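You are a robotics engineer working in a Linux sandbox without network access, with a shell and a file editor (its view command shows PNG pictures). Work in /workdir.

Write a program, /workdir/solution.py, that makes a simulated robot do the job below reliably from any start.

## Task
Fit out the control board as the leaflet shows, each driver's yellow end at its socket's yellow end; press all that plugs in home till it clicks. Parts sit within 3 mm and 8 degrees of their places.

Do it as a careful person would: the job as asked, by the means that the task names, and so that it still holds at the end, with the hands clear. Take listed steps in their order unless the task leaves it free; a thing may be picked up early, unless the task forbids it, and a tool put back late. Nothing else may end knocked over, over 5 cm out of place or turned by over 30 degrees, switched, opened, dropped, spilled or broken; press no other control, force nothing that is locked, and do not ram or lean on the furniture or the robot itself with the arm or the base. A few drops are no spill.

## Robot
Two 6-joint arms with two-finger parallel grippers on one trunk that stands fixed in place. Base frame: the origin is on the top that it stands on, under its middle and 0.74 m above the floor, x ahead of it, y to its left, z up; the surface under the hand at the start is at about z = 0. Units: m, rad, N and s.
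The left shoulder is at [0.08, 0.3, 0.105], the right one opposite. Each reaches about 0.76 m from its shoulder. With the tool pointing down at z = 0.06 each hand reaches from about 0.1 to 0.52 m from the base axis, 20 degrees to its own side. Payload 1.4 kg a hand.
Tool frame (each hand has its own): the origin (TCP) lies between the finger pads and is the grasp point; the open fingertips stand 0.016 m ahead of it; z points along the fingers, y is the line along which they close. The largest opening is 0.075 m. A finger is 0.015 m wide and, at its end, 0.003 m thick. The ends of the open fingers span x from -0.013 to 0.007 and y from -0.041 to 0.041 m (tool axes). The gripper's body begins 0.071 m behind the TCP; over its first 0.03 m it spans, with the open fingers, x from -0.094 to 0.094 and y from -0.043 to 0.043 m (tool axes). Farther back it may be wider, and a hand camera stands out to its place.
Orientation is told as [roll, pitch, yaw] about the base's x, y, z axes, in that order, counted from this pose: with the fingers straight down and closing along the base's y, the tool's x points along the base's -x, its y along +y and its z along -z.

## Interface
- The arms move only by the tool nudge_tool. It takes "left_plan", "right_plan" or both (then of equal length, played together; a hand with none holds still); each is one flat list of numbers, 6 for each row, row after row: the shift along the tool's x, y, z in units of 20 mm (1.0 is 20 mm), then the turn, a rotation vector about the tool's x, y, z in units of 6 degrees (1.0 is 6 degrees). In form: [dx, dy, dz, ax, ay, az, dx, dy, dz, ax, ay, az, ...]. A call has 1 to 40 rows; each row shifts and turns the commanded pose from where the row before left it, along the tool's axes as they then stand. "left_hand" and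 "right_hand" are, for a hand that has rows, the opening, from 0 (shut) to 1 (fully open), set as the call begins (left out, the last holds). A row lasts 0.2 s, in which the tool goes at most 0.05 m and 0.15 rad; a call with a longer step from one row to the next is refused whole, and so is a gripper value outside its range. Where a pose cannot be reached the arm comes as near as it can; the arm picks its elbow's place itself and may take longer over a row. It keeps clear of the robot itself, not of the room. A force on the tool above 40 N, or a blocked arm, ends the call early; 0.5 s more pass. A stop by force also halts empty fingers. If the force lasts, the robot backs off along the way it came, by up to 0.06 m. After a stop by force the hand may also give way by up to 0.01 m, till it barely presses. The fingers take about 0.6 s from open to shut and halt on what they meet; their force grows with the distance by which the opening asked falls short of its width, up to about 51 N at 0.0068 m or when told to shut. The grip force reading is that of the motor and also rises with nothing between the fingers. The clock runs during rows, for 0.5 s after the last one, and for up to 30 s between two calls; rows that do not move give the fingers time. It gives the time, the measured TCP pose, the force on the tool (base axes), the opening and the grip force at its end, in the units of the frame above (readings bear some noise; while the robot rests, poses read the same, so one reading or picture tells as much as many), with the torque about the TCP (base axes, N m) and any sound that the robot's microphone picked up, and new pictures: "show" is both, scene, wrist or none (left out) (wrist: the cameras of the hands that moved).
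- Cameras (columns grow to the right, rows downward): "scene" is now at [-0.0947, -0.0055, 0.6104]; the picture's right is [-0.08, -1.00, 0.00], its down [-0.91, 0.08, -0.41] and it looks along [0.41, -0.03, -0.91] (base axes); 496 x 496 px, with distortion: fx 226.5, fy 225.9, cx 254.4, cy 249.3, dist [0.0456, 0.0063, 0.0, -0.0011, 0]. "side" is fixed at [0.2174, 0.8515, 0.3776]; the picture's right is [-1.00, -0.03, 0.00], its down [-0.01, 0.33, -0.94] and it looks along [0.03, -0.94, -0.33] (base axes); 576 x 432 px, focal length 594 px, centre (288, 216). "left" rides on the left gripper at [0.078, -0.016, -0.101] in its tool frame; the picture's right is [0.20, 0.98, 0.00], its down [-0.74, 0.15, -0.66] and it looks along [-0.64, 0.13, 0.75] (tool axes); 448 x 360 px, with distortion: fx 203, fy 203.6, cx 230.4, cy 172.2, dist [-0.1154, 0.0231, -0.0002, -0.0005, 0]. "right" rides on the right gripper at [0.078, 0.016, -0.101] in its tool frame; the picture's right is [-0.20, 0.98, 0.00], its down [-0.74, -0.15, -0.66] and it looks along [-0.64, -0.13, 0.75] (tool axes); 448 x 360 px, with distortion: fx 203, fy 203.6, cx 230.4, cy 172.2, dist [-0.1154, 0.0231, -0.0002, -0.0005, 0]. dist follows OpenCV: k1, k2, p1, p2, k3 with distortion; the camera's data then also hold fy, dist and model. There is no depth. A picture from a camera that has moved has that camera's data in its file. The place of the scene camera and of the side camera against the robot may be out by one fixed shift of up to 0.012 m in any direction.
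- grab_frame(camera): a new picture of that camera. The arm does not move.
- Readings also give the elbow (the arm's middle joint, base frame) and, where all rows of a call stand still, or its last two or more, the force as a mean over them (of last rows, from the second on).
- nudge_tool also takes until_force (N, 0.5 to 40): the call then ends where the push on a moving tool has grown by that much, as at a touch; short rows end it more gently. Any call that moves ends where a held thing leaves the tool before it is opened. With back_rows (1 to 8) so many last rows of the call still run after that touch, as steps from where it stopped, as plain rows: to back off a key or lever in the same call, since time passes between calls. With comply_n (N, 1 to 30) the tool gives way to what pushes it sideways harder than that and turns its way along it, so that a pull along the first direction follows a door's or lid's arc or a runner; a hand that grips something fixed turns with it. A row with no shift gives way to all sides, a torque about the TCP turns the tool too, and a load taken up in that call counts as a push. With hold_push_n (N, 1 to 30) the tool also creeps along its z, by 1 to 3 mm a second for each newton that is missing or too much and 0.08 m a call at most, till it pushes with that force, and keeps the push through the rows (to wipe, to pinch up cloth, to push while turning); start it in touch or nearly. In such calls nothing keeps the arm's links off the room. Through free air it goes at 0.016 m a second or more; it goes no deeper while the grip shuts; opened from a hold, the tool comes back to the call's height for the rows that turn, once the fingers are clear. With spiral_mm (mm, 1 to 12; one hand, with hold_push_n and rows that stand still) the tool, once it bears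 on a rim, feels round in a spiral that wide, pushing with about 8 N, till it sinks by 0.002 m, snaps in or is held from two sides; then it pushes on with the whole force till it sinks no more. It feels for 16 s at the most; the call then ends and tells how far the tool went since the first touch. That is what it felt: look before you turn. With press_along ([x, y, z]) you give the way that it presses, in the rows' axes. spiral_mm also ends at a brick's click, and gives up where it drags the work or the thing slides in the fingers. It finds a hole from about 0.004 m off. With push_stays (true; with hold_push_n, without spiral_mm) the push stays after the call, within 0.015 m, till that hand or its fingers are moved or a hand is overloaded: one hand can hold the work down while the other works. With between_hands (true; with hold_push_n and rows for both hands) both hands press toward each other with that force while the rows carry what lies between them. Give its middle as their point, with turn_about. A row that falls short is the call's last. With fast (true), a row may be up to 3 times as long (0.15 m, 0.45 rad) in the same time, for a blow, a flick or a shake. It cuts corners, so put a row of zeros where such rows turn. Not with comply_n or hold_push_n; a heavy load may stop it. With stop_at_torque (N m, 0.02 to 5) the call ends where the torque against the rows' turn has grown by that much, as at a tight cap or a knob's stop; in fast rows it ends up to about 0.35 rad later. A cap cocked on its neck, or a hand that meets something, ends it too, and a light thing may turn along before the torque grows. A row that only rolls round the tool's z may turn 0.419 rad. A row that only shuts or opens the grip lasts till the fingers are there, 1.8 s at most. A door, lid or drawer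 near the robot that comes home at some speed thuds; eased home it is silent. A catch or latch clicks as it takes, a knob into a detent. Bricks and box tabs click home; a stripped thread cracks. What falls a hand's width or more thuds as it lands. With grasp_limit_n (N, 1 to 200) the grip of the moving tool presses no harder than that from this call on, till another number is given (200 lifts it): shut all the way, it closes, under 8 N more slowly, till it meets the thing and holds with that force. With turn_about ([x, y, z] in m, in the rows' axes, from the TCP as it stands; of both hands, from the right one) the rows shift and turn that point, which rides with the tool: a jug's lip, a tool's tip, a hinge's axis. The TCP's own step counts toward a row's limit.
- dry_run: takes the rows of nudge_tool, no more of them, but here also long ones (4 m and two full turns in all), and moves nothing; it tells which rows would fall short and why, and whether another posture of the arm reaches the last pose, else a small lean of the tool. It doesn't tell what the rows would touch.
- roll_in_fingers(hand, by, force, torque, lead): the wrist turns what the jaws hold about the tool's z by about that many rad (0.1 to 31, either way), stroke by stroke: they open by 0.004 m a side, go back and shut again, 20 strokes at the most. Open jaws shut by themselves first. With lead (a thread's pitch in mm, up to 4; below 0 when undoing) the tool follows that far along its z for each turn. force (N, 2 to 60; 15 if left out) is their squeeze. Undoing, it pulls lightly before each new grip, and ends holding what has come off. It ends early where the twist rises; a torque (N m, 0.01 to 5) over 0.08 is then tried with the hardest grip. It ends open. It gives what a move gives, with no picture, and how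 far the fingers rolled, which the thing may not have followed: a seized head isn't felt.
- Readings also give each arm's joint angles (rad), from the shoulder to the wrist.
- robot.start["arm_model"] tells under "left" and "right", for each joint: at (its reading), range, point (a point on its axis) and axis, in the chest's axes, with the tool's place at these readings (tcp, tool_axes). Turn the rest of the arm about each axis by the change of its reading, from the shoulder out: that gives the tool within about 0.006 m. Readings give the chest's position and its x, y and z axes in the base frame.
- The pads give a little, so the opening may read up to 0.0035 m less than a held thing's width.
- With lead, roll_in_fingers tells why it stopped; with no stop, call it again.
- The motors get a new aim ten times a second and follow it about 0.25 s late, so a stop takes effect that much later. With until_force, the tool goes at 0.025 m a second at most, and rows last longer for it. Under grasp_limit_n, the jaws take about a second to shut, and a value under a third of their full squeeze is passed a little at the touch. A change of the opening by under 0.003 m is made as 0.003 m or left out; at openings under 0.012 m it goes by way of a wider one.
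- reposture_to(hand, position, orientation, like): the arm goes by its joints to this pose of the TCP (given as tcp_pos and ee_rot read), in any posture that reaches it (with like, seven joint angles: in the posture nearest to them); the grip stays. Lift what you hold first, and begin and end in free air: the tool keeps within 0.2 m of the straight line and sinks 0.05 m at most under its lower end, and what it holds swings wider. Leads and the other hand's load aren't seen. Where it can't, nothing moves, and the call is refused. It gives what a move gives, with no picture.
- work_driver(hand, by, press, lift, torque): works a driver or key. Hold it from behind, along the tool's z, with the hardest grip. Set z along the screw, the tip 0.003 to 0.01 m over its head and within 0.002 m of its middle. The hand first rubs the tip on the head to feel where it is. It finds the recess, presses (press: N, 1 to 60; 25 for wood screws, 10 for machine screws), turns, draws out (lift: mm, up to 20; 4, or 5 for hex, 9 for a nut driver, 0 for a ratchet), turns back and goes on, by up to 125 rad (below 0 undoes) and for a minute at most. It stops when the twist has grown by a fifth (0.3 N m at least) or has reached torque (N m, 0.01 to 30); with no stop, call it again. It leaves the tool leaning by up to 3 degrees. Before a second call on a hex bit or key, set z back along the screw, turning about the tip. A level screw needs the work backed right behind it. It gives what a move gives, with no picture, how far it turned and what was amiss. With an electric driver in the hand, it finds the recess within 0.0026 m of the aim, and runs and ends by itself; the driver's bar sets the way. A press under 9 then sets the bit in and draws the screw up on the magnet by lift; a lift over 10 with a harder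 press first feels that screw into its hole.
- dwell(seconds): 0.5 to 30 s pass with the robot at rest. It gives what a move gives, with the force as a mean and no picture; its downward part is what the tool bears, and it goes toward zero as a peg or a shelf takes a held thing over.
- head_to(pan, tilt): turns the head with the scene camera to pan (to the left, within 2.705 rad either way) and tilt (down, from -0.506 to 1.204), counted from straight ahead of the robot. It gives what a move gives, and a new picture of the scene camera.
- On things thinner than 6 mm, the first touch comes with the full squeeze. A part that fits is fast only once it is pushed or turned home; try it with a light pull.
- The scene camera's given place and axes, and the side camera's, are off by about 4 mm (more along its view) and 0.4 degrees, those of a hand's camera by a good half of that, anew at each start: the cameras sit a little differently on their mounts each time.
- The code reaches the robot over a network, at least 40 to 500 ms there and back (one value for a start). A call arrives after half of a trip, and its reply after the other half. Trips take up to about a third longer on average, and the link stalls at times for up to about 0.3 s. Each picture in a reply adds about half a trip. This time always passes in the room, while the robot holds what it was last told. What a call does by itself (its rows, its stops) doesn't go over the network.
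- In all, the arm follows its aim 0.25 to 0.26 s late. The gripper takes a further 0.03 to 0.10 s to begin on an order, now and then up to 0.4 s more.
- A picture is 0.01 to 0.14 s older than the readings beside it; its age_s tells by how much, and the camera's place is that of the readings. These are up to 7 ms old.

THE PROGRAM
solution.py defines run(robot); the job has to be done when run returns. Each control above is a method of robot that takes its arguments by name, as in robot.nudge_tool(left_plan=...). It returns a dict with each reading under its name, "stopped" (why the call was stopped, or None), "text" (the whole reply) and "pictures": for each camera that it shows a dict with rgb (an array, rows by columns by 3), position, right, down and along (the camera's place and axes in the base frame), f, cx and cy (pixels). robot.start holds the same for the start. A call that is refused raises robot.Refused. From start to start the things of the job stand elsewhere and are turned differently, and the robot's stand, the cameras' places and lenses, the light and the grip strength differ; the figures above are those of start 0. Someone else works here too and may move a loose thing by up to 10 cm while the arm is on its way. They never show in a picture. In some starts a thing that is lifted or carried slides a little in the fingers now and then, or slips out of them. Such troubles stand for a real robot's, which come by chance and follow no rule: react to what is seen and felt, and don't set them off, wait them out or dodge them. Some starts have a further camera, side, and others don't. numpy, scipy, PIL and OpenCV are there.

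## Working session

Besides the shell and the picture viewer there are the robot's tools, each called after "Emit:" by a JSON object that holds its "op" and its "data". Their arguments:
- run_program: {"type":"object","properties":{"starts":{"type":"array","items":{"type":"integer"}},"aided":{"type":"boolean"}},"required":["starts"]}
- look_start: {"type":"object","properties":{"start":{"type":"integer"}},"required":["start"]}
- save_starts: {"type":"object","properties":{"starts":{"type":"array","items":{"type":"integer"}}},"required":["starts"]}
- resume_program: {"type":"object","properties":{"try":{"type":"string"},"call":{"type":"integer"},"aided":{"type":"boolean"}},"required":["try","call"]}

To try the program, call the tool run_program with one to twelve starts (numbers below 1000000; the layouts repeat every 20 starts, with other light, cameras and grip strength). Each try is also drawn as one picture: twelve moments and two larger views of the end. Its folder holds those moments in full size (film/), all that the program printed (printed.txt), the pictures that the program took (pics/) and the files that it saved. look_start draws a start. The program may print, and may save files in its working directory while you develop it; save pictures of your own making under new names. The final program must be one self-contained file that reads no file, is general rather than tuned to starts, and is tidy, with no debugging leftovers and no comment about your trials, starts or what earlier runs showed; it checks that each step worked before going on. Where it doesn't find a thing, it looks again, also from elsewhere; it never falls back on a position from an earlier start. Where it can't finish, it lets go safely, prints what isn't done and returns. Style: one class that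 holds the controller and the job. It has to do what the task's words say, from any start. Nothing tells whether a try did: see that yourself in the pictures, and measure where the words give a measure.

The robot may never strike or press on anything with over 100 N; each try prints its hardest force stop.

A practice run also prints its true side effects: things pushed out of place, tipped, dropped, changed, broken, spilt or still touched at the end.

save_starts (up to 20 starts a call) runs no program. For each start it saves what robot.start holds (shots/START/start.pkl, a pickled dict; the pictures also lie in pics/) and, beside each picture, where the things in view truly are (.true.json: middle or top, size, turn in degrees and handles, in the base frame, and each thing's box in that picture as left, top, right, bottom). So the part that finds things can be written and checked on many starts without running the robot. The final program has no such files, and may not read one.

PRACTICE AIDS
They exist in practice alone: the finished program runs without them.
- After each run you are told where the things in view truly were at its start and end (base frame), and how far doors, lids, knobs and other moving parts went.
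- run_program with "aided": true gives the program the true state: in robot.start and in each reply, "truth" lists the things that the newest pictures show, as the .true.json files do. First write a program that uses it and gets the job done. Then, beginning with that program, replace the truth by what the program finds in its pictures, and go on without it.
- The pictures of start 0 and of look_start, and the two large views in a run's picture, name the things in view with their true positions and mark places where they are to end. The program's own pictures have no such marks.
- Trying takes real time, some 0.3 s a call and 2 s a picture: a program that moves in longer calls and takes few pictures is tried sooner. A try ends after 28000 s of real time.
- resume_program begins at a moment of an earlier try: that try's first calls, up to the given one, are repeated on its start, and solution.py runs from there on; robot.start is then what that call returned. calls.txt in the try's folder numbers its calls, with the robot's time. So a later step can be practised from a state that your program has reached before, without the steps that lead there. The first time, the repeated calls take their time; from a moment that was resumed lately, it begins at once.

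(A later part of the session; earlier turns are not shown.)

```bash
cd /workdir && cat dev/base.py dev/tour.py
```

```text
import numpy as np, time, pickle, os, cv2
from scipy.spatial.transform import Rotation as Rot
R0=np.diag([-1.,1,-1])
def rv(v): return cv2.Rodrigues(np.asarray(v,float))[0]
def lg(R): return Rot.from_matrix(R).as_rotvec()
def T(R=None,p=None):
    M=np.eye(4)
    if R is not None: M[:3,:3]=R
    if p is not None: M[:3,3]=p
    return M
def inv(M): return T(M[:3,:3].T,-M[:3,:3].T@M[:3,3])
def ap(M,P): return np.asarray(P)@M[:3,:3].T+M[:3,3]
def unit(v): v=np.asarray(v,float); return v/np.linalg.norm(v,axis=-1,keepdims=True)
def Rz(a): return rv([0,0,a])
def Ry(a): return rv([0,a,0])
def Rx(a): return rv([a,0,0])
def pose_of(r,h): return T(Rot.from_euler('xyz',r[h+'_ee_rot']).as_matrix()@R0,r[h+'_tcp_pos'])
def cam_of(p):
    R=np.array([p['right'],p['down'],p['along']]).T
    u,s,vt=np.linalg.svd(R); return T(u@vt,p['position'])
def q_of(r,h):
    q=np.array(r[h+'_joint angles'])[[0,1,3,4,5,6]]
    return q
LO=np.array([-2.58309,-1.53589,0.03491,-1.53589,0.03491,-2.05949]); HI=np.array([3.01942,2.05949,3.05433,1.53589,3.10669,2.05949])
SG={'left':1,'right':-1}
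L1,L2,A2,L3,L4,OX=0.264,0.25224,0.24017,0.074,0.1663,0.044
def fk(h,q):
    s=SG[h]
    R=Rz(-s*q[0]); p=np.array([0.06,0.3*s,0.105])+R@[0.02,0,0]
    p=p+R@Ry(q[1])@[0,0,L1]; p=p+R@Ry(q[1]+q[2]-A2)@[0,0,L2]
    R=R@Ry(q[1]+q[2]+q[3]); p=p+R@[0,0,L3]
    R=R@Rx(-s*(q[4]-np.pi/2))@Rz(-s*q[5])
    return T(R,p+R@[OX,0,L4])
def ik(h,M):
    s=SG[h]; M=np.asarray(M); R=M[...,:3,:3]
    W=M[...,:3,3]-R@np.array([OX,0,L4])-[0.06,0.3*s,0.105]
    a=np.arctan2(W[...,1],W[...,0]); c,n=np.cos(a),np.sin(a)
    z=R[...,2]; zr=c*z[...,0]+n*z[...,1]; zn=-n*z[...,0]+c*z[...,1]
    pit=np.arctan2(-zr,-z[...,2])+np.pi
    q5=np.pi/2+s*np.arcsin(np.clip(zn,-1,1))
    ax=np.stack([c*np.cos(pit),n*np.cos(pit),-np.sin(pit)],-1)
    q6=s*np.arctan2((ax*R[...,1]).sum(-1),(ax*R[...,0]).sum(-1))
    r=np.hypot(W[...,0],W[...,1])-0.02-L3*np.sin(pit); hh=W[...,2]-L3*np.cos(pit)
    k=(r*r+hh*hh-L1*L1-L2*L2)/(2*L1*L2); e=np.arccos(np.clip(k,-1,1))
    q2=np.arctan2(r,hh)-np.arctan2(L2*np.sin(e),L1+L2*np.cos(e))
    q=np.stack([-s*a,q2,e+A2,pit-q2-e-A2,q5,q6],-1)
    m=np.minimum(np.minimum(q-LO,HI-q).min(-1),np.where(k<1,e-0.25,-0.25-(k-1)))
    return q,m
def rows_of(path):
    out=[]
    for A,B in zip(path[:-1],path[1:]):
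        D=inv(A)@B; out+=list(D[:3,3]/0.02)+list(lg(D[:3,:3])/np.radians(6))
    return [float(x) for x in out]
def jpath(h,A,B,step=0.04,astep=0.13):
    qa,qb=ik(h,A)[0],ik(h,B)[0]
    n=1
    while True:
        P=[fk(h,qa+(qb-qa)*i/n) for i in range(n+1)]
        r=np.array(rows_of(P)).reshape(-1,6)
        if np.linalg.norm(r[:,:3],axis=1).max()*0.02<step and np.linalg.norm(r[:,3:],axis=1).max()*np.radians(6)<astep: return P
        n+=1
def lpath(A,B,step=0.03,astep=0.12,n=None):
    d=B[:3,3]-A[:3,3]; w=lg(A[:3,:3].T@B[:3,:3])
    n=n or max(1,int(np.ceil(max(np.linalg.norm(d)/step,np.linalg.norm(w)/astep))))
    return [T(A[:3,:3]@rv(w*i/n),A[:3,3]+d*i/n) for i in range(n+1)]
def project(pic,C,P):
    X=ap(inv(C),P); x=X[...,0]/X[...,2]; y=X[...,1]/X[...,2]
    k1,k2,p1,p2,k3=pic.get('dist',np.zeros(5)); r2=x*x+y*y; g=1+r2*(k1+r2*(k2+r2*k3))
    return np.stack([pic['f']*(x*g+2*p1*x*y+p2*(r2+2*x*x))+pic['cx'],pic.get('fy',pic['f'])*(y*g+p1*(r2+2*y*y)+2*p2*x*y)+pic['cy']],-1)
from base import *
CAM={'left':T(np.array([[0.2038,-0.7384,-0.6428],[0.979,0.155,0.1324],[0.0018,-0.6563,0.7545]]),[0.078,-0.016,-0.101]),
     'right':T(np.array([[-0.2023,-0.7395,-0.642],[0.9793,-0.1517,-0.1339],[0.0016,-0.6558,0.7549]]),[0.078,0.016,-0.101])}
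def boxpts(x,y,z): return np.array([[a,b,c] for a in x for b in y for c in z])
HAND=np.vstack([boxpts([-.013,.007],[-.041,0,.041],[.016]),boxpts([-.07,.01],[-.1,0,.1],[-.07,-.1]),boxpts([.06,.11],[-.04,.04],[-.09,-.14]),boxpts([-.09,0],[-.04,.04],[-.15,-.26])])
PIC=dict(f=203.,fy=203.6,cx=230.4,cy=172.2,dist=[-0.1154,0.0231,-0.0002,-0.0005,0])
class Tour:
    def __init__(s,robot):
        s.robot=robot; s.r=robot.start; s.log=[]; s.rng=np.random.default_rng(0)
        s.truth=robot.start.get('truth'); 
        lf=[t for t in s.truth if t['name']=='leaflet'][0]; s.lf=T(Rz(np.radians(lf['yaw'])),[*lf['centre'][:2],0])
    def clear(s,M,zmin,m=0.025):
        P=ap(M,HAND); L=ap(inv(s.lf),P)
        inl=(abs(L[:,0])<0.21+m)&(L[:,1]>-0.0965+L[:,2]*0.193/0.265-m*1.25)&(L[:,2]<0.265+m)
        return P[:,2].min()>zmin and not inl.any()
    def go(s,h,B,tag=None,show='wrist',**kw):
        P=jpath(h,pose_of(s.r,h),B); rr=rows_of(P)
        while rr:
            last=len(rr)<=240
            s.r=s.robot.nudge_tool(**{h+'_plan':rr[:240]+([0]*6 if last and len(rr)<240 else [])},**({'show':show} if last and tag else {}),**kw); rr=rr[240:]
            if s.r['stopped']: print('stopped',s.r['stopped'])
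        if tag: s.keep(tag,h)
    def keep(s,tag,h):
        s.log.append((tag,h,s.r)); pickle.dump(s.log,open('log.pkl','wb'))
    def safe_go(s,h,B,zmin,tag=None,**kw):
        A=pose_of(s.r,h)
        if not all(s.clear(M,zmin-0.012,0.015) for M in jpath(h,A,B)[1:]):
            qa,qb=ik(h,A)[0],ik(h,B)[0]
            for k in range(3000):
                V=fk(h,np.clip((qa+qb)/2+s.rng.normal(size=6)*0.4*min(1,(k+10)/300),LO+.1,HI-.1))
                if ik(h,V)[1]>0.05 and all(s.clear(M,zmin-0.012,0.015) for M in jpath(h,A,V)[2:]+jpath(h,V,B)): s.go(h,V); break
            else: print('no path',tag); return
        s.go(h,B,tag,**kw)
    def view(s,h,P,d,zmin,n=6000,rmin=0.1,rmax=0.3,up=None):
        best=None; rng=s.rng; qa=q_of(s.r,h)
        for k in range(n):
            dd=unit(unit(d)+rng.normal(size=3)*0.12); r=rng.uniform(rmin,rmax)
            ray=unit([rng.uniform(-.45,.45),rng.uniform(-.55,-.25),1])
            Rm=Rot.align_vectors([-dd],[ray])[0].as_matrix(); Rm=rv(dd*rng.uniform(-np.pi,np.pi))@Rm
            M=T(Rm,np.array(P)+dd*r)@inv(CAM[h]); q,m=ik(h,M)
            if m<0.08 or not s.clear(M,zmin): continue
            c=r+0.004*abs(q-qa).max()
            if best is None or c<best[0]: best=(c,M)
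```

```bash
cd /workdir && cat dev/vis.py dev/models.py
```

```text
from base import *
from types import SimpleNamespace as NS
from scipy.spatial import ConvexHull
F32=np.float32
PAINT=dict(ignore=(0,0,0),blue=(48,100,185),red=(160,32,30),yellow=(215,175,55),white=(210,205,198),black=(40,38,38),gold=(170,135,55),
  steel=(170,168,165),orange=(232,120,45),purple=(85,42,135),green=(55,150,70),scarlet=(210,50,48),pcb=(45,95,60),case=(150,150,155),
  slot=(15,15,15),cream=(205,195,170),terminal=(65,135,80),pink=(215,135,150),grey=(135,135,142),ply=(205,180,140),ivory=(205,198,190))
def box(x,y,z,paint):
    """A block given by its spans in mm."""
    V=np.array([[a,b,c] for a in x for b in y for c in z])/1e3
    N=np.array([[-1,0,0],[1,0,0],[0,-1,0],[0,1,0],[0,0,-1],[0,0,1.]])
    return NS(verts=V,normals=N,paint=paint,sides=range(6))
def rod(x,y,r,z,paint,n=10):
    a=np.arange(n)*2*np.pi/n; k=r/np.sqrt(np.sin(2*np.pi/n)*n/2/np.pi)
    V=np.array([[x+k*np.cos(t+np.pi/n),y+k*np.sin(t+np.pi/n),c] for t in a for c in z])/1e3
    N=np.vstack([np.c_[np.cos(a),np.sin(a),0*a],[[0,0,-1],[0,0,1]]])
    return NS(verts=V,normals=N,paint=paint,sides=[6]*n+[4,5])
def hull(V,paint):
    V=np.asarray(V,float)/1e3; N=np.unique(ConvexHull(V).equations[:,:3].round(4),axis=0)
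    return NS(verts=V,normals=N,paint=paint,sides=[6]*len(N))
def around(c,size): return (c-size/2,c+size/2)
def solid(pieces):
    keys=[('back',0),('ignore',0)]
    for p in pieces:
        p.offsets=(p.verts@p.normals.T).max(0)
        ks=[(p.paint,0 if p.paint=='ignore' else s) for s in p.sides]
        keys+=[k for k in dict.fromkeys(ks) if k not in keys]
        p.ids=np.array([keys.index(k) for k in ks],np.uint8)
    return NS(pieces=pieces,keys=keys,verts=np.vstack([p.verts for p in pieces]),starts=np.cumsum([0]+[len(p.verts) for p in pieces])[:-1],
              paints=np.array([PAINT.get(k[0],(0,0,0)) for k in keys],F32))
LENSES={}
def lens_of(pic):
    key=(pic['f'],pic['cx'],pic['cy'],pic['rgb'].shape)
    if key not in LENSES:
        K=np.array([[pic['f'],0,pic['cx']],[0,pic.get('fy',pic['f']),pic['cy']],[0,0,1]])
        L=NS(K=K,dist=np.array(pic.get('dist',np.zeros(5)),float),size=pic['rgb'].shape[1::-1],grids={})
        u,v=rays(L,1); (uy,ux),(vy,vx)=np.gradient(u),np.gradient(v); det=ux*vy-uy*vx
        L.stretch=np.stack([vy,-uy,-vx,ux],-1)/det[...,None]; L.reach=float(np.hypot(u,v).max())
        LENSES[key]=L
    return LENSES[key]
def unproject(L,px):
    px=np.asarray(px,float)
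    return cv2.undistortPointsIter(px.reshape(-1,1,2),L.K,L.dist,None,None,(1,12,0)).reshape(px.shape)
def rays(L,ss):
    if ss not in L.grids:
        j,i=np.meshgrid(np.arange(L.size[0]*ss),np.arange(L.size[1]*ss))
        jit=lambda k: ((k*0.381966)%1-0.5)*(ss>1)
        n=unproject(L,np.stack([(j+0.5+jit(i))/ss-0.5,(i+0.5+jit(j))/ss-0.5],-1)).astype(F32)
        L.grids[ss]=(n[...,0].copy(),n[...,1].copy())
    return L.grids[ss]
def pixels(L,X):
    n=X[...,:2]/np.maximum(X[...,2:],1e-3); r=np.linalg.norm(n,axis=-1,keepdims=True)
    x,y=np.moveaxis(n,-1,0); r2=np.minimum(r[...,0],L.reach*1.05)**2
    k1,k2,p1,p2,k3=L.dist; g=1+r2*(k1+r2*(k2+r2*k3))
    return np.stack([L.K[0,0]*(x*g+p2*r2)+L.K[0,2],L.K[1,1]*(y*g+p1*r2)+L.K[1,2]],-1)
def canvas(L,roi,ss):
    x0,y0,x1,y1=roi; u,v=(g[y0*ss:y1*ss,x0*ss:x1*ss] for g in rays(L,ss))
    return NS(L=L,roi=roi,ss=ss,u=u,v=v,near=np.zeros(u.shape,F32),ids=np.zeros(u.shape,np.uint8))
def draw(c,shape,X,blank=False):
    V=ap(X,shape.verts); px=pixels(c.L,V)
    lo=np.minimum.reduceat(px,shape.starts); hi=np.maximum.reduceat(px,shape.starts)
    pad=1+np.minimum(((hi-lo).max(1,keepdims=True)/45)**2,200)
    lim=np.array(c.u.shape[::-1])
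    lo=np.clip((lo-pad-c.roi[:2])*c.ss,0,lim).astype(int); hi=np.clip((hi+pad+1-c.roi[:2])*c.ss,0,lim).astype(int)
    seen=(hi>lo).all(1)&(np.maximum.reduceat(V[:,2],shape.starts)>0.01)
    for k in np.flatnonzero(seen):
        p=shape.pieces[k]; N=p.normals@X[:3,:3].T; d=p.offsets+N@X[:3,3]
        front=np.flatnonzero(d<0)
        if not len(front): continue
        A=(N/np.where(abs(d)<1e-9,1e-9,d)[:,None]).astype(F32); s=np.s_[lo[k,1]:hi[k,1],lo[k,0]:hi[k,0]]
        u,v=c.u[s],c.v[s]; far=c.near[s].copy()
        for a in A[d>=0]: np.maximum(far,a[0]*u+a[1]*v+a[2],out=far)
        for n,f in enumerate(front):
            w=A[f,0]*u+A[f,1]*v+A[f,2]
            if n==0: near=w; ids=np.full(u.shape,p.ids[f],np.uint8)
            else: np.copyto(ids,p.ids[f],where=w<near); np.minimum(near,w,out=near)
        hit=near>far
        np.copyto(c.near[s],near,where=hit); np.copyto(c.ids[s],np.uint8(1) if blank else ids,where=hit)
    return c
def blur(a,s): return cv2.GaussianBlur(a,(0,0),s).reshape(a.shape) if s>0 else a
def shrink(a,ss): return cv2.resize(a,(a.shape[1]//ss,a.shape[0]//ss),interpolation=cv2.INTER_AREA) if ss>1 else a
def roi_of(L,shape,X,pad):
    V=ap(X,shape.verts); px=pixels(L,V)
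    lo=np.clip(px.min(0)-pad,0,L.size).astype(int); hi=np.clip(px.max(0)+pad+1,0,L.size).astype(int)
    return np.r_[lo,hi]
def paint(c,shape,col=None):
    return shrink((shape.paints if col is None else col)[c.ids],c.ss)
def view_of(pic,k=1,mask=None):
    rgb=shrink(pic['rgb'].astype(F32),k)
    q=dict(pic,rgb=rgb,f=pic['f']/k,fy=pic.get('fy',pic['f'])/k,cx=(pic['cx']+.5)/k-.5,cy=(pic['cy']+.5)/k-.5)
    return NS(rgb=rgb,L=lens_of(q),k=k,mask=None if mask is None else shrink(mask.astype(F32),k))
def spread(a,w,s):
    """Smooth estimate of a from the pixels weighted by w, filled in from farther off where there are none."""
    z=np.concatenate([a*w[...,None],w[...,None]],-1); h,n=w.shape
    z=blur(z,s); far=cv2.resize(blur(cv2.resize(z,(n//3+1,h//3+1)),s),(n,h))
    z=z+0.02*far+1e-4*far.mean((0,1))
    return z[...,:-1]/(z[...,-1:]+1e-12)
def twist(d,c): 
    R=rv(d[3:]); return T(R,d[:3]+c-R@c)
def covers(c,ks,s):
    return np.stack([blur(shrink((c.ids==k).astype(F32),c.ss),s) for k in ks],-1)
def compare(view,shape,X,hidden=(),soft=0,ss=2,psf=0.65,pivot=None,roi=None,stiff=0.5,local=4):
    L=view.L; s=np.hypot(psf if view.k==1 else 0.4,soft)
    roi=roi_of(L,shape,X,6+3*soft) if roi is None else roi
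    if (roi[2:]-roi[:2]).min()<8: return None
    c=draw(canvas(L,roi,ss),shape,X)
    own=c.near.copy()
    for sh,Y in hidden: draw(c,sh,Y,True)
    win=np.s_[roi[1]:roi[3],roi[0]:roi[2]]
    I=blur(view.rgb[win],soft); count=np.bincount(c.ids.ravel(),minlength=len(shape.keys))
    ks=np.flatnonzero(count[2:])+2
    if count[2:].sum()<12*ss*ss: return None
    back,gone=np.moveaxis(covers(c,(0,1),s),-1,0)
    if view.mask is not None: gone=np.maximum(gone,blur(view.mask[win],s))
    ok=np.clip(1-8*gone,0,1)
    pure=ok*(back>0.97); bg=spread(np.concatenate([I,(I*I).sum(-1,keepdims=True)],-1),pure.astype(F32),1.5+soft)
    var=np.maximum(bg[...,3]-(bg[...,:3]**2).sum(-1),0); bg=bg[...,:3]
    A=covers(c,ks,s); w=ok*(back<0.97)/(1+back*back*var/300); Y=I-back[...,None]*bg
    sel=w>0; a=A[sel]; y=Y[sel]; ws=w[sel]
    if len(a)<12: return None
    nominal=a@shape.paints[ks]; gain=((nominal*y).sum()+1)/((nominal*nominal).sum()+1)
    wr=ws
    for _ in range(2):
        aw=a*wr[:,None]; col=np.linalg.solve(aw.T@a+stiff*np.eye(len(ks),dtype=F32),aw.T@y+stiff*gain*shape.paints[ks]).astype(F32)
        wr=ws/(1+((y-a@col)**2).sum(1)/1500)
    S=A@col+back[...,None]*bg; raw=I-S
    area=(a*ws[:,None]).sum(0)
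    if local:
        for j in np.flatnonzero(area>150):
            S+=A[...,j:j+1]*spread(raw,ok*A[...,j]**4+F32(1e-6),local)
    r=I-S; e=(r*r).sum(-1)
    gx,gy=(cv2.Sobel(S,-1,*d,ksize=1)/2 for d in((1,0),(0,1)))
    noise=60+0.02*(gx*gx+gy*gy).sum(-1)
    wt=w/(noise+blur(e,1.0))
    near=cv2.dilate(own,np.ones((int(2*ss*(s+0.5))|1,)*2,np.uint8))[ss//2::ss,ss//2::ss]
    sel&=near>0
    u,v=(g[win][sel] for g in rays(L,1)); n=near[sel]; st=L.stretch[win][sel]
    pivot=ap(X,shape.verts).mean(0) if pivot is None else pivot
    P=np.stack([u/n,v/n,1/n],-1)-pivot.astype(F32)
    gu=gx[sel]*st[:,:1]+gy[sel]*st[:,2:3]; gv=gx[sel]*st[:,1:2]+gy[sel]*st[:,3:]
    G=-np.stack([gu,gv,-gu*u[:,None]-gv*v[:,None]],-1)*n[:,None,None]
    J=np.concatenate([G,np.cross(P[:,None],G)],-1).reshape(-1,6).astype(float); Jw=J*np.repeat(wt[sel],3)[:,None]
    return NS(H=Jw.T@J,g=Jw.T@r[sel].ravel(),pivot=pivot,cost=float((w*np.log1p(e/noise)).sum()/w.sum()),area=area,col=col,ks=ks,gain=gain,
              S=S,I=I,w=w,wt=wt,sel=sel,J=J,r=r,roi=roi,bg=bg,s=s)
def align(view,shape,X,hidden=(),steps=8,damp=(0.01,0.1),tol=3e-5,**kw):
    m=None; D=np.diag(1/np.repeat(damp,3)**2)
    for _ in range(steps):
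        m=compare(view,shape,X,hidden,**kw)
        if m is None: break
        d=np.linalg.solve(m.H+D,m.g); X=twist(d,m.pivot)@X
        if d@m.H@d<1: break
    return X,m
def flow(L,P,pivot):
    """Pixels of camera points and how they move with a twist about the pivot."""
    px=pixels(L,P); J=np.empty((len(P),2,6))
    for k in range(6): J[...,k]=(pixels(L,ap(twist(np.eye(6)[k]*1e-4,pivot),P))-px)/1e-4
    return px,J
def traits(rgb):
    g=rgb.mean(-1,keepdims=True)
    return np.concatenate([(rgb[...,:2]-rgb[...,1:])*(110/(g+35)),45*np.log(g+18)],-1).astype(F32)
def lock(view,shape,marks,X,hidden=(),reach=10,half=0.015,slack=(0.01,0.06)):
    L=view.L; roi=np.array([0,0,*L.size]); c=draw(canvas(L,roi,2),shape,X)
    for sh,Y in hidden: draw(c,sh,Y,True)
    col=shape.paints*np.array([1 if k[1]==5 else 0.6 for k in shape.keys],F32)[:,None]; col[0]=(190,155,120)
    ok=1-shrink((c.ids==1).astype(F32),2)
    if view.mask is not None: ok=ok*(1-view.mask)
    want=traits(blur(paint(c,shape,col),0.8)); have=cv2.copyMakeBorder(traits(blur(view.rgb,0.5)),*[reach]*4,cv2.BORDER_REPLICATE)
    P=ap(X,marks); px=pixels(L,P); got=[]
    for p,(u,v) in zip(P,px):
        n=int(np.clip(half*L.K[0,0]/max(p[2],0.01),5,22))
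        if p[2]<0.03 or not(2<u<L.size[0]-3 and 2<v<L.size[1]-3): continue
        x0,y0,x1,y1=max(int(u)-n,0),max(int(v)-n,0),min(int(u)+n+1,L.size[0]),min(int(v)+n+1,L.size[1])
        if ok[y0:y1,x0:x1].mean()<0.9: continue
        sc=cv2.matchTemplate(have[y0:y1+2*reach,x0:x1+2*reach],want[y0:y1,x0:x1],cv2.TM_CCOEFF_NORMED)
        j,i=np.unravel_index(sc.argmax(),sc.shape)
        if sc[j,i]<0.4 or not(0<i<2*reach and 0<j<2*reach): continue
        peak=lambda a,b,c:(a-c)/(2*(a-2*b+c)-1e-9)
        got.append([*p,u+i-reach+peak(*sc[j,i-1:i+2]),v+j-reach+peak(*sc[j-1:j+2,i])])
    if len(got)<4: return X,0
    got=np.array(got); P,seen=got[:,:3],got[:,3:]; pivot=P.mean(0); px,J=flow(L,P,pivot); r=seen-px
    D=np.diag(1/np.repeat(slack,3)**2); rng=np.random.default_rng(0)
    pick=np.array([rng.choice(len(P),3,replace=False) for _ in range(150)]); A=J[pick].reshape(-1,6,6)
    ds=np.linalg.solve(A.transpose(0,2,1)@A+D,A.transpose(0,2,1)@r[pick].reshape(-1,6,1))[...,0]
    e=((r[None]-np.einsum('nij,kj->kni',J,ds))**2).sum(-1)
    d=ds[np.argmin(np.minimum(e,6).sum(1)+0.3*np.einsum('ki,ij,kj->k',ds,D,ds))]; Y=twist(d,pivot)
    for _ in range(5):
        px,J=flow(L,ap(Y,P),pivot); e=((seen-px)**2).sum(-1); w=1/(1+e/1.5)**2
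        Y=twist(np.linalg.solve(np.einsum('n,nij,nik->jk',w,J,J)+D,np.einsum('n,nij,ni->j',w,J,seen-px)),pivot)@Y
    return Y@X,int((e<2).sum())
def wedge(a,b,paint):
    """The body between two rectangles (z, x0, x1, y0, y1), the lower one first."""
    V=np.array([[x,y,r[0]] for r in(a,b) for x in r[1:3] for y in r[3:5]])/1e3
    k=(np.array(b[1:])-a[1:])/(b[0]-a[0])
    N=unit([[-1,0,k[0]],[1,0,-k[1]],[0,-1,k[2]],[0,1,-k[3]],[0,0,-1],[0,0,1]])
    return NS(verts=V,normals=N,paint=paint,sides=range(6))
def facing(d):
    """A rotation whose z axis is d."""
    d=unit(d); x=unit(np.cross([0,1,0] if abs(d[1])<0.9 else [1,0,0],d))
    return np.stack([x,np.cross(d,x),d],-1)
def middle(shape): return (shape.verts.min(0)+shape.verts.max(0))/2
def likeness(rgb,colour):
    """How unlike each pixel is to a paint under any shade."""
    c=np.array(colour,F32); n=np.linalg.norm(c); shade=np.clip(rgb@c/n**2,0.5,1.25) if n>90 else np.clip(rgb@c/n**2,0,1.6)
    d=rgb-shade[...,None]*c; g=d.mean(-1)
    return (((d-g[...,None])**2).sum(-1)/(7+0.07*n*shade)**2+(g/22)**2+((shade-0.9)/0.4)**2*(n>90)).astype(F32)
def evidence(rgb,paints,backs):
    sat=lambda d: np.log1p(d/2).clip(0,2.5)
    back=np.min([likeness(rgb,b) for b in backs],0)
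    return np.stack([sat(back)-sat(likeness(rgb,PAINT[p])) for p in paints],-1)
def stencils(shape,n=28,count=160):
    if not hasattr(shape,'stencils'):
        names=sorted({k[0] for k in shape.keys[2:]}); c0=middle(shape); span=2.15*np.linalg.norm(shape.verts-c0,axis=1).max()
        L=lens_of(dict(f=n*0.2/span,cx=n/2-.5,cy=n/2-.5,rgb=np.zeros((n,n,3))))
        hot=np.array([[k[0]==m for m in names] for k in shape.keys],F32)
        k=np.arange(count); z=1-(2*k+1)/count; a=k*2.399963; dirs=np.c_[np.sqrt(1-z*z)*np.cos(a),np.sqrt(1-z*z)*np.sin(a),z]
        Rs=np.array([facing(d).T for d in dirs]); out=[]
        for R in Rs:
            ids=draw(canvas(L,np.array([0,0,n,n]),2),shape,T(R,[0,0,0.2]-R@c0)).ids
            out.append(hot[ids].reshape(n,2,n,2,-1).mean((1,3)))
        shape.stencils=NS(names=names,n=n,span=span,Rs=Rs,masks=np.array(out).reshape(count,-1),hot=hot)
    return shape.stencils
def guesses(view,shape,spot,backs,up=None,keep=5,turns=24,shift=4):
    """Likely poses of a shape whose middle is near the camera point spot."""
    st=stencils(shape); n=st.n; step=st.span/n; m=n+2*shift; F=facing(spot)
    g=(np.arange(m)-m/2+.5)*step; plane=np.stack([*np.meshgrid(g,g),np.zeros((m,m))],-1)
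    px=pixels(view.L,spot+np.stack([plane@(F@Rz(k*2*np.pi/turns)).T for k in range(turns)])).astype(F32)
    lo=np.clip(px.min((0,1,2)).astype(int)-2,0,np.array(view.L.size)-4); hi=np.clip(px.max((0,1,2)).astype(int)+3,lo+4,view.L.size); win=np.s_[lo[1]:hi[1],lo[0]:hi[0]]
    ev=evidence(view.rgb[win],st.names,backs)
    if view.mask is not None: ev*=1-view.mask[win][...,None]
    ev=blur(ev,0.5*step*view.L.K[0,0]/np.linalg.norm(spot)); px=(px-lo).astype(F32).reshape(-1,m,2)
    pat=np.stack([cv2.remap(ev[...,k].copy(),px,None,cv2.INTER_LINEAR) for k in range(ev.shape[-1])],-1).reshape(turns,m,m,-1)
    offs=[(i,j) for i in range(0,2*shift+1,2) for j in range(0,2*shift+1,2)]
    sc=np.stack([pat[:,j:j+n,i:i+n].reshape(turns,-1)@st.masks.T for i,j in offs]); where=sc.argmax(0); sc=sc.max(0)
    R=np.array([F@Rz(k*2*np.pi/turns) for k in range(turns)])[:,None]@st.Rs[None]
    if up is not None: sc=sc+0.12*abs(sc.max())*(abs(up@R).max(-1)>0.97)
    R=R.reshape(-1,3,3); sc=sc.ravel(); where=where.ravel(); out=[]
    for _ in range(keep):
        k=sc.argmax(); i,j=offs[where[k]]; c=spot+F@Rz(k//len(st.Rs)*2*np.pi/turns)@[(i-shift)*step,(j-shift)*step,0]
        out.append(T(R[k],c-R[k]@middle(shape)))
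        for Y in getattr(shape,'twins',[np.eye(3)]): sc[np.einsum('nij,ij->n',R,R[k]@Y)>1+2*np.cos(0.6)]=-1e9
    return out
def merit(view,shape,X,backs,hidden=()):
    """Evidence, in square mm, that the shape is seen at this pose."""
    st=stencils(shape); roi=roi_of(view.L,shape,X,2)
    if (roi[2:]-roi[:2]).min()<4: return 0.
    c=draw(canvas(view.L,roi,2),shape,X)
    for sh,Y in hidden: draw(c,sh,Y,True)
    win=np.s_[roi[1]:roi[3],roi[0]:roi[2]]; ev=evidence(view.rgb[win],st.names,backs)
    if view.mask is not None: ev*=1-view.mask[win][...,None]
    return float((st.hot[c.ids].reshape(ev.shape[0],2,ev.shape[1],2,-1).mean((1,3))*ev).sum())
from vis import *
BP=dict(case_x=125,case_y=85,case_z0=0,case_z=34,pcb_x=112.3,pcb_y=72.2,pcb_z=40,pcb_y0=0,sk_p=36,sk_x0=0,sk_y=26,sk_w=19.5,sk_l=27.4,sk_z=49,sl_x=6.35,sl_w=2.9,sl_l=21.6,
 bar_y=38.2,bar_w=19.54,bar_l=3.04,bar_z=49.1,cap_y=50,cap_r=3.55,cap_z=49.5,ter_y=65.5,ter_w=18,ter_l=9,ter_z=51.1,post_x=102,post_y=26,post_r=2.3,post_z=59.5,wash_r=5.5,wash_z=43.1,
 fu_x=-56,fu_p=32,fu_y=-43,fu_w=9.3,fu_l=23.3,fu_z=50.1,fs_w=2.9,fs_l=16.8,re_x=22,re_y=-43,re_w=30.3,re_l=30.3,re_z=51.1,rs_x=8,rs_w=2.9,rs_l=16.7,
 ra_x=72,ra_y=-43,ra_w=9.3,ra_l=28.3,ra_z=49.1,ras_w=2.7,ras_l=22.2,c1x=-80,c1y=-13,c1w=7.8,c1l=5.8,c2x=-50,c2y=-12,c2w=11.8,c2l=5.8,c3x=-2,c3y=-12,c3w=15.8,c3l=15.8,c4x=44,c4y=-12,c4w=9.9,c4l=7.9,c5x=82,c5y=-12,c5w=14,c5l=6,chip_z=41.7,
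 scr_x=106,scr_y=66,scr_r=2.9,usb_x=90,usb_z=18,usb_w=13.35,usb_h=5.5,vent_x=-20,vent_p=5.5,vent_w=2.8,vent_z=16,vent_h=17.1)
def board(P):
    p=NS(**P); A=around; z=p.pcb_z
    S=[box((-p.case_x,p.case_x),(-p.case_y,p.case_y),(p.case_z0,p.case_z),'case'),box((-p.pcb_x,p.pcb_x),A(p.pcb_y0,2*p.pcb_y),(z-1.6,z),'pcb')]
    dec=lambda x,y,w,l,z: box(A(x,w),A(y,l),(z-1,z+.02),'slot')
    for k in range(-2,3):
        x=p.sk_x0+k*p.sk_p
        S+=[box(A(x,p.sk_w),A(p.sk_y,p.sk_l),(z,p.sk_z),'black'),box(A(x,p.bar_w),A(p.bar_y,p.bar_l),(z,p.bar_z),'yellow'),
            rod(x,p.cap_y,p.cap_r,(z,p.cap_z-.3),'black'),rod(x,p.cap_y,p.cap_r,(p.cap_z-.3,p.cap_z),'white'),box(A(x,p.ter_w),A(p.ter_y,p.ter_l),(z,p.ter_z),'terminal')]
        S+=[dec(x+s*p.sl_x,p.sk_y,p.sl_w,p.sl_l,p.sk_z) for s in(-1,1)]
    for s in(-1,1):
        S+=[rod(s*p.post_x,p.post_y,p.wash_r,(z,p.wash_z),'steel'),rod(s*p.post_x,p.post_y,p.post_r,(z,p.post_z),'steel'),dec(p.re_x+s*p.rs_x,p.re_y,p.rs_w,p.rs_l,p.re_z)]
        S+=[rod(s*p.scr_x,t*p.scr_y,p.scr_r,(z,z+1),'steel') for t in(-1,1)]
    for k in(-1,0,1):
        x=p.fu_x+k*p.fu_p; S+=[box(A(x,p.fu_w),A(p.fu_y,p.fu_l),(z,p.fu_z),'black'),dec(x,p.fu_y,p.fs_w,p.fs_l,p.fu_z)]
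    S+=[box(A(p.re_x,p.re_w),A(p.re_y,p.re_l),(z,p.re_z),'black'),box(A(p.ra_x,p.ra_w),A(p.ra_y,p.ra_l),(z,p.ra_z),'cream'),dec(p.ra_x,p.ra_y,p.ras_w,p.ras_l,p.ra_z)]
    for k in '12345': S.append(box(A(P[f'c{k}x'],P[f'c{k}w']),A(P[f'c{k}y'],P[f'c{k}l']),(z,p.chip_z),'black'))
    S.append(box(A(p.usb_x,p.usb_w),(-p.case_y-.02,-p.case_y+1),A(p.usb_z,p.usb_h),'slot'))
    S+=[box(A(p.vent_x+k*p.vent_p,p.vent_w),(-p.case_y-.02,-p.case_y+1),A(p.vent_z,p.vent_h),'slot') for k in range(12)]
    return solid(S)
def board_marks(P):
    p=NS(**P); M=[(p.sk_x0+k*p.sk_p,y,z) for k in range(-2,3) for y,z in((p.bar_y+4,p.bar_z),(p.sk_y-p.sk_l/2,p.sk_z),(p.ter_y,p.ter_z))]
    M+=[(s*p.post_x,p.post_y,p.wash_z) for s in(-1,1)]+[(s*p.pcb_x,t*p.pcb_y,p.pcb_z) for s in(-1,1) for t in(-1,1)]
    M+=[(p.fu_x+k*p.fu_p,p.fu_y+5,p.fu_z) for k in(-1,0,1)]+[(p.re_x+s*12,p.re_y+10,p.re_z) for s in(-1,1)]+[(p.ra_x,p.ra_y+4,p.ra_z)]
    M+=[(P[f'c{k}x'],P[f'c{k}y'],p.chip_z) for k in '12345']+[(p.usb_x,-85,p.usb_z),(p.vent_x,-85,p.vent_z),(p.vent_x+11*p.vent_p,-85,p.vent_z)]+[(s*125,-85,p.case_z) for s in(-1,1)]
    return np.array(M)/1e3
PAINT['finger']=(62,58,55)
FP=dict(z0=15.2,a0=-3.4,b0=6.5,i0=0,o0=2.5,z1=13.7,a1=-5.3,b1=6.9,i1=-.1,o1=2.8,z2=-7.5,a2=-24.2,b2=6.8,i2=.3,o2=6.4,z3=-22.3,a3=-37.4,b3=7.1,i3=1.3,o3=11.1,z4=-47.3,a4=-59.6,b4=7.1,i4=2.7,o4=21.8,z5=-57.3,a5=-81,b5=6,i5=3.5,o5=27.1,z6=-64,a6=-92,b6=7,i6=3.5,o6=28)
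def fingers(P,w):
    S=[]
    for s in(-1,1):
        c=[(P[f'z{k}'],P[f'a{k}'],P[f'b{k}'],*sorted((s*(w/2+P[f'i{k}']),s*(w/2+P[f'o{k}'])))) for k in range(7)]
        S+=[wedge(c[k+1],c[k],'finger') for k in range(6)]
    S+=[box((-96,9),(-max(48,w/2+30),max(48,w/2+30)),(-100,-60),'ignore'),rod(-44,0,32,(-200,-95),'ignore')]
    return solid(S)

DP=dict(pw=15.2,pl=20.3,pz0=2.5,pz1=4.1,hw=2.5,hl=20.3,pin=6,pt=.64,sw=13,sy0=-10,sy1=4,sz=16,base=3,ft=1.3,yw=14,yy0=5.3,yy1=10,yz=10)
def driver(P,col='blue'):
    p=NS(**P); A=around
    S=[box(A(0,p.pw),A(0,p.pl),(p.pz0,p.pz1),'white'),box(A(0,p.sw-2*p.ft),(p.sy0,p.sy1),(p.pz1,p.pz1+p.base),col),box(A(0,p.yw),(p.yy0,p.yy1),(p.pz1,p.yz),'yellow')]
    S+=[box(A(k*(p.sw-p.ft)/4,p.ft),(p.sy0,p.sy1),(p.pz1,p.sz),col) for k in range(-2,3)]
    for s in(-1,1):
        S+=[box(A(s*6.35,p.hw),A(0,p.hl),(0,p.pz0),'black')]+[box(A(s*6.35,p.pt),A((k-3.5)*2.54,p.pt),(-p.pin,0),'gold') for k in range(8)]
    return solid(S)
UP=dict(w=4,l=18.5,z=10.5,cw=5,cl=19,cz=12.5,by=4.65,bl=5.2,bt=.8,pin=7)
def fuse(P,col='blue'):
    p=NS(**P); A=around
    return solid([box(A(0,p.w),A(0,p.l),(0,p.z),col),box(A(0,p.cw),A(0,p.cl),(p.z,p.cz),col)]+[box(A(0,p.bt),A(s*p.by,p.bl),(-p.pin,0),'steel') for s in(-1,1)])
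RP=dict(w=28,l=28,z=25,bx=8,by=4.3,bl=6.3,bt=.8,pin=9)
def relay(P,col='orange'):
    p=NS(**P); A=around
    return solid([box(A(0,p.w),A(0,p.l),(0,p.z),col)]+[box(A(t*p.bx,p.bt),A(s*p.by,p.bl),(-p.pin,0),'steel') for s in(-1,1) for t in(-1,1)])
AP=dict(t=1.6,l=25,z=22,hw=6,hl=25,hz=32,sw=4,sl=17,s0=3,s1=19,el=21,pin=6)
def radio(P,col='purple'):
    p=NS(**P); A=around
    return solid([box(A(0,p.t),A(0,p.l),(0,p.z),col),box(A(0,p.hw),A(0,p.hl),(p.z,p.hz),col),box(A(0,p.sw),A(0,p.sl),(p.s0,p.s1),'steel'),box(A(0,p.t),A(0,p.el),(-p.pin,0),'gold')])
SP=dict(w=18,t=9,z=40,pw=12,pt=4.5,pin=12)
def stick(P,col='ivory'):
    p=NS(**P); A=around
    return solid([box(A(0,p.w),A(0,p.t),(0,p.z),col),box(A(0,p.pw),A(0,p.pt),(-p.pin,0),'steel')])
GP=dict(l=220,w=46,z0=30,z1=40,fp=52,fr=19,lx=102,lr=5.5)
def bridge(P,col='grey'):
    p=NS(**P); A=around
    return solid([box(A(0,p.l),A(0,p.w),(p.z0,p.z1),col)]+[rod(k*p.fp,0,p.fr,(p.z0-.02,p.z1+.02),'black',16) for k in(-1,0,1)]+[rod(s*p.lx,0,p.lr,(0,p.z0),col) for s in(-1,1)])
```

```bash
cd /workdir && cat dev/shapefit.py dev/fitp.py dev/mont.py dev/rect.py dev/armerr2.py dev/fitf2.py solution.py; ls v start0/pics
```

```text
from vis import *
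from mont import *
def synth(view,S,X,hidden,m,ss):
    c=draw(canvas(view.L,m.roi,ss),S,X)
    for sh,Y in hidden: draw(c,sh,Y,True)
    col=np.zeros((len(S.keys),4),F32); col[:,:3]=S.paints*m.gain; col[m.ks,:3]=m.col; col[0]=(0,0,0,1); col[1]=0
    z=blur(shrink(col[c.ids],ss),m.s); return z[...,:3]+z[...,3:]*m.bg
def shape_step(build,P,free,obs,soft=0,ss=2,h=0.3,sig=2.0,P0=None,**kw):
    S=build(P); n=len(free); H=np.zeros((n,n)); g=np.zeros(n); keep=[]
    var=[(build(dict(P,**{k:P[k]+h})),build(dict(P,**{k:P[k]-h}))) for k in free]
    for o in obs:
        m=compare(o.view,S,o.X,o.hidden,soft=soft,ss=ss,**kw)
        if m is None: keep.append(None); continue
        Js=np.stack([((synth(o.view,a,o.X,o.hidden,m,ss)-synth(o.view,b,o.X,o.hidden,m,ss))[m.sel]/(2*h)).ravel() for a,b in var],-1)
        w=np.repeat(m.wt[m.sel],3).astype(F32); Jw=Js*w[:,None]
        Hp=m.H+np.diag([1e4]*3+[100]*3); Hsp=Jw.T@m.J; K=np.linalg.solve(Hp,Hsp.T)
        H+=Jw.T@Js-Hsp@K; g+=Jw.T@m.r[m.sel].ravel()-K.T@m.g; keep.append((m,Hp,K)); o.cost=m.cost
    pri=np.array([(P0 or P)[k]-P[k] for k in free])
    d=np.linalg.solve(H+np.eye(n)/sig**2,g+pri/sig**2)
    for o,k in zip(obs,keep):
        if k: o.X=twist(np.linalg.solve(k[1],k[0].g)-k[2]@d,k[0].pivot)@o.X
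    P=dict(P)
    for k,x in zip(free,d): P[k]=round(float(P[k]+x),2)
    return P,d,np.sqrt(np.diag(np.linalg.inv(H+np.eye(n)/sig**2)))
def overlay(view,S,X,f=4,roi=None,hidden=()):
    roi=roi_of(view.L,S,X,8) if roi is None else roi
    c=draw(canvas(view.L,roi,f),S,X)
    for sh,Y in hidden: draw(c,sh,Y,True)
    im=zoom(view.rgb[roi[1]:roi[3],roi[0]:roi[2]],f).clip(0,255).astype(np.uint8)
    e=(c.ids!=np.roll(c.ids,1,0))|(c.ids!=np.roll(c.ids,1,1)); im[e]=im[e]//3+np.array((170,0,170),np.uint8); return im
from shapefit import *
from models import *
import json
L=pickle.load(open('../runs/004_start0/log.pkl','rb')); masks=pickle.load(open('masks.pkl','rb'))
tr=json.load(open('../shots/0/pics/000_scene.true.json'))['things']
names=[t for t in tr if t['name'] not in('control board','leaflet')]
idx=list(range(18,32))+list(range(53,61))
order=[t for t in names if t['centre'][1]>0 and t['name']!='parts board']+[t for t in names if t['centre'][1]<0 and t['name'] not in('parts board','fan bridge')]
kinds=[('driver','blue')]*4+[('driver','red'),('relay','orange'),('radio','purple'),('fuse','scarlet'),('fuse','blue'),('fuse','green'),('stick','ivory')]
PS=dict(driver=DP,relay=RP,radio=AP,fuse=UP,stick=SP)
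shapes={k:globals()[k[0]](PS[k[0]],k[1]) for k in set(kinds)}
out=[];ims=[]
for n,i in enumerate(idx):
    h=L[i][1]; p=L[i][2]['pictures'][h]; v=view_of(p,1,masks[h]); S=shapes[kinds[n//2]]; C=cam_of(p)
    c=ap(inv(C),np.array(order[n//2]['centre'])+[0,0,.007]); u=pixels(v.L,c); d=likeness(v.rgb,PAINT[kinds[n//2][1]])<4
    if kinds[n//2][0]!='stick':
        k,lab,st,cen=cv2.connectedComponentsWithStats(d.astype(np.uint8)); ok=[j for j in range(1,k) if st[j,4]>50]; j=min(ok,key=lambda j:np.linalg.norm(cen[j]-u)); u=cen[j]
    c=unit(np.r_[unproject(v.L,u),1])*np.linalg.norm(c)
    backs=[np.median(v.rgb[max(0,int(u[1])-40):int(u[1])+40,max(0,int(u[0])-40):int(u[0])+40].reshape(-1,3),0),PAINT['pink']]
    t=time.time(); G=guesses(v,S,c,backs,C[2,:3],shift=6); t1=time.time(); res=[]
    for X in G:
        X,m=align(v,S,X,soft=1,stiff=20,local=0,steps=5); X,m=align(v,S,X,stiff=3,steps=8); res.append((merit(v,S,X,backs),m.cost,X))
    print(i,'%.2f %.2f'%(t1-t,time.time()-t1),[(round(a),round(b,2)) for a,b,_ in res]); X=max(res,key=lambda r:r[0]*(2-r[1]))[2]
    out.append((i,kinds[n//2],X)); u=pixels(v.L,ap(X,middle(S))).astype(int); u=np.clip(u,37,[448-37,360-37]); ims.append(overlay(v,S,X,4,np.r_[u-37,u+37]))
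pickle.dump(out,open('pposes.pkl','wb')); mont(ims,6,'../v/a.png',idx)
import sys,pickle,cv2,numpy as np
def mont(ims,cols,path,labels=None):
    h=max(i.shape[0] for i in ims); w=max(i.shape[1] for i in ims)
    out=np.zeros((h*((len(ims)+cols-1)//cols),w*cols,3),np.uint8)
    for k,i in enumerate(ims):
        i=np.ascontiguousarray(i[...,::-1]).astype(np.uint8)
        if labels: cv2.putText(i,str(labels[k]),(2,13),0,0.45,(0,0,0),3); cv2.putText(i,str(labels[k]),(2,13),0,0.45,(0,255,255),1)
        out[k//cols*h:k//cols*h+i.shape[0],k%cols*w:k%cols*w+i.shape[1]]=i
    cv2.imwrite(path,out)
def zoom(im,f): return cv2.resize(im,None,fx=f,fy=f,interpolation=cv2.INTER_CUBIC)
from mont import *
from base import *
def ortho(p,C,B,z,x0=-.14,x1=.14,y0=-.1,y1=.1,res=0.00025):
    xs=np.arange(x0,x1,res)+res/2; ys=np.arange(y1,y0,-res)-res/2
    P=np.stack([*np.meshgrid(xs,ys),np.full((len(ys),len(xs)),z)],-1)
    W=ap(B,P); u=project(p,C,W).astype(np.float32); X=ap(inv(C),W)
    u[(X[...,2]<0.02)|(np.hypot(X[...,0],X[...,1])>1.9*X[...,2])]=-10
    return cv2.remap(p['rgb'],u[...,0],u[...,1],cv2.INTER_CUBIC)
def grid(im,x0,x1,y0,y1,step=10):
    h,w=im.shape[:2]; im=im.copy()
    for x in range(int(np.ceil(x0*1e3/step))*step,int(x1*1e3)+1,step):
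        u=int((x/1e3-x0)/(x1-x0)*w); im[::4,min(u,w-1)]=(255,255,255) if x%50 else (255,0,0); cv2.putText(im,str(x),(u-10,h-4),0,0.35,(255,0,255),1)
    for y in range(int(np.ceil(y0*1e3/step))*step,int(y1*1e3)+1,step):
        v=int((y1-y/1e3)/(y1-y0)*h); im[min(v,h-1),::4]=(255,255,255) if y%50 else (255,0,0); cv2.putText(im,str(y),(2,v+4),0,0.35,(255,0,255),1)
    return im
from models import *
from scipy.optimize import least_squares
np.set_printoptions(precision=2,suppress=True,linewidth=200)
L=pickle.load(open('../runs/004_start0/log.pkl','rb')); Xs=pickle.load(open('bposes.pkl','rb'))
B=T(Rz(np.radians(163)),[.248,-.03,0])
def ex(d): return T(rv(d[3:]),d[:3])
for name,use in (('mount',[0]*6+[1]*6+[0]*8),('joints',[1]*6+[0]*14),('both',[1]*12+[0]*8),('+sag',[1]*12+[1,1]+[0]*6),('+back',[1]*20)):
  for h in SG:
    idx=[i for i in Xs if L[i][1]==h]; use=np.array(use,float)
    sig=np.r_[[.03]*6,[.004]*3,[.04]*3,.05,.05,[.01]*6]
    def res(x,pr=True):
        x=x*sig*use; out=[]
        for i in idx:
            r=L[i][2]; M=pose_of(r,h); q=ik(h,M)[0]; mount=inv(M)@cam_of(r['pictures'][h]); dirn=np.sign(q-q_of(L[i-1][2],h))
            rad=np.hypot(M[0,3]-.06,abs(M[1,3])-.3 if 0 else M[1,3]-.3*SG[h])
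            qq=q+x[:6]+dirn*x[14:20]; qq[1]+=x[12]*(rad-.35); qq[2]+=x[13]*(rad-.264*np.sin(q[1])-.25)
            Mp=fk(h,qq)@ex(x[6:12]); Mt=B@inv(Xs[i])@inv(mount)
            out.append(np.r_[(Mt[:3,3]-Mp[:3,3])*1e3,np.degrees(lg(Mt[:3,:3]@Mp[:3,:3].T))])
        out=np.array(out)
        return np.r_[(out/[.7,.7,.7,.25,.25,.25]).ravel(),x/sig] if pr else out
    x=least_squares(res,np.zeros(20)).x; o=res(x,False); x=x*sig*use
    print(name,h,'rms',np.sqrt((o**2).mean(0)),'dq',np.degrees(x[:6]),'mount',x[6:9]*1e3,np.degrees(x[9:12]),'sag',x[12:14],np.degrees(x[14:]))
from shapefit import *
from models import *
np.set_printoptions(precision=2,suppress=True,linewidth=200)
groups=[]
for o in pickle.load(open('fobs.pkl','rb')):
    if not o.own and o.tag[0]!='+z' and o.tag!=('+y',0.16,1): groups.append(NS(X=o.X,X0=o.X,items=[(o.p,o.w)],D=np.diag([1/.01**2]*3+[1/.05**2]*3),own=False,name=o.tag))
D=np.diag([1/.0015**2]*3+[1/.003**2]*3)*8
for st in range(20):
    s=pickle.load(open(f'../shots/{st}/start.pkl','rb'))
    for h in SG:
        items=[(s['pictures'][h],s[h+'_gripper_width']*1e3)]; X=inv(cam_of(s['pictures'][h]))@pose_of(s,h)
        if st in(0,2,4): items+=[(r['pictures'][h],r[h+'_gripper_width']*1e3) for t,_,r in pickle.load(open(f'../runs/005_start{st}/log.pkl','rb')) if t[0]=='own' and t[1] in(1,.6,.2,0)]
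        groups.append(NS(X=X,X0=X,items=items,D=D,own=True,name=(st,h)))
P=dict(FP); free=[k for k in P if k[0]!='z' or k in('z0','z2','z3')]; free=[k for k in free if k[1]!='6']
for it,(k,soft) in enumerate([(4,1)]*4+[(2,1)]*4+[(2,0)]*3+[(1,0)]*5):
    n=len(free); H=np.zeros((n,n)); g=np.zeros(n); keep=[]; hh=.25*k; t=time.time(); cache={}
    for G in groups:
        Hp=np.zeros((6,6)); gp=np.zeros(6); Hsp=np.zeros((n,6)); pv=np.zeros(3) if G.own else ap(G.X,[0,0,-.02]); G.cost=[]
        for p,w in G.items:
            w=round(w*2)/2; v=view_of(p,k*(1 if G.own or k==4 else 2))
            if w not in cache: cache[w]=(fingers(P,w),[(fingers(dict(P,**{f:P[f]+hh}),w),fingers(dict(P,**{f:P[f]-hh}),w)) for f in free] if it>=2 else None)
            S,var=cache[w]; roi=roi_of(v.L,NS(verts=S.verts[:96]),G.X,8)
            if G.own: roi[3]=min(roi[3],265//k)
            m=compare(v,S,G.X,soft=soft,pivot=pv,roi=roi,stiff=5 if soft else .5,local=0 if soft else 4); Hp+=m.H; gp+=m.g; G.cost.append(m.cost)
            if var and (not G.own or G.name[0]<10 or 1):
                Js=np.stack([((synth(v,a,G.X,(),m,2)-synth(v,b,G.X,(),m,2))[m.sel]/(2*hh)).ravel() for a,b in var],-1); Jw=Js*np.repeat(m.wt[m.sel],3)[:,None].astype(F32)
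                H+=Jw.T@Js; g+=Jw.T@m.r[m.sel].ravel(); Hsp+=Jw.T@m.J
        E=G.X0@inv(G.X); e=np.r_[ap(E,pv)-pv,lg(E[:3,:3])]; Hp+=G.D; gp+=G.D@e
        K=np.linalg.solve(Hp,Hsp.T); H-=Hsp@K; g-=K.T@gp; keep.append((np.linalg.solve(Hp,gp),K,pv))
    d=np.linalg.solve(H+np.eye(n)/.7**2,g)*1.5
    for G,(a,K,pv) in zip(groups,keep): G.X=twist(1.5*a-K@d,pv)@G.X
    for f,x in zip(free,d): P[f]=round(float(P[f]+x),2)
    print(it,'%.0f'%(time.time()-t),free[abs(d).argmax()],abs(d).max().round(2),np.mean([np.mean(G.cost) for G in groups]).round(3),flush=True)
print(P); pickle.dump((P,groups),open('ffit.pkl','wb'))
E=np.array([np.r_[(inv(G.X)[:3,3]-inv(G.X0)[:3,3])*1e3,np.degrees(lg(inv(G.X)[:3,:3]@G.X0[:3,:3]))] for G in groups if G.own]); print(E[:6],E[::2].mean(0),E[1::2].mean(0),E.std(0))
ims=[]
for G in groups[:14]:
    p,w=G.items[-2 if G.own and len(G.items)>1 else 0]; v=view_of(p); v.rgb=255*(v.rgb/255)**.6
    ims.append(cv2.resize(overlay(v,fingers(P,w),G.X,1,np.array([0,0,*v.L.size])),(448,336)) if not G.own else overlay(v,fingers(P,w),G.X,3,np.array([150,120,299,232])))
mont(ims,4,'../v/a.png',range(len(ims)))
import sys; sys.path.insert(0,'/workdir/dev')
from tour import *
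def run(robot):
    print('t0',time.time())
    s=Tour(robot); h='left'; sp=robot.start['pictures']['side']; C=cam_of(sp)
    for tag,d in (('+x',[1,0,0]),('-x',[-1,0,0]),('+y',[0,1,0]),('-y',[0,-1,0]),('+z',[0,0,1])):
      for dist,zc in ((0.16,-0.03),(0.33,-0.11)):
        best=None
        for k in range(4000):
            ray=C[:3,:3]@unit([s.rng.uniform(-.15,.15),s.rng.uniform(-.1,.1),1])
            Rm=rv(ray*s.rng.uniform(-np.pi,np.pi))@Rot.align_vectors([-ray],[d])[0].as_matrix()
            M=T(Rm,C[:3,3]+ray*dist-Rm@[0,0,zc if tag!='+z' else 0]); q,m=ik(h,M)
            if m>0.05 and s.clear(M,0.08) and np.linalg.norm(ap(M,HAND)-C[:3,3],axis=1).min()>0.07:
                c=min(m,.3)+abs((C[:3,:3].T@Rm)[0,2])*.3
                if best is None or c>best[0]: best=(c,M)
        if best is None: print('none',tag,dist); continue
        s.safe_go(h,best[1],0.07)
        for op in ((1,0) if tag in('+x','-x','+z') and dist<.2 else (1,)):
            s.r=robot.nudge_tool(left_plan=[0]*12,left_hand=op); s.r=dict(s.r,pictures=robot.grab_frame(camera='side')['pictures']); s.keep((tag,dist,op),h)
        s.r=robot.nudge_tool(left_plan=[0]*6,left_hand=1)
    s.safe_go(h,T(Ry(-0.7)@R0,[0.35,0.5,0.12]),0.07); s.safe_go('right',T(Ry(-0.7)@R0,[0.35,-0.5,0.12]),0.07)
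    for op in (1,0.6,0.35,0.2,0.07,0):
        s.r=robot.nudge_tool(left_plan=[0]*24,right_plan=[0]*24,left_hand=op,right_hand=op,show='wrist'); s.keep(('own',op),h)
        print(op,s.r['left_gripper_width'],s.r['right_gripper_width'],s.r['left_gripper_force'],s.r['time_s'])
    print('t1',time.time())
start0/pics:
000_left.json
000_left.png
000_right.json
000_right.png
000_scene.json
000_scene.png
000_side.json
000_side.png

v:
a.png
all.png
b.png
s0.png
s0side.png
```

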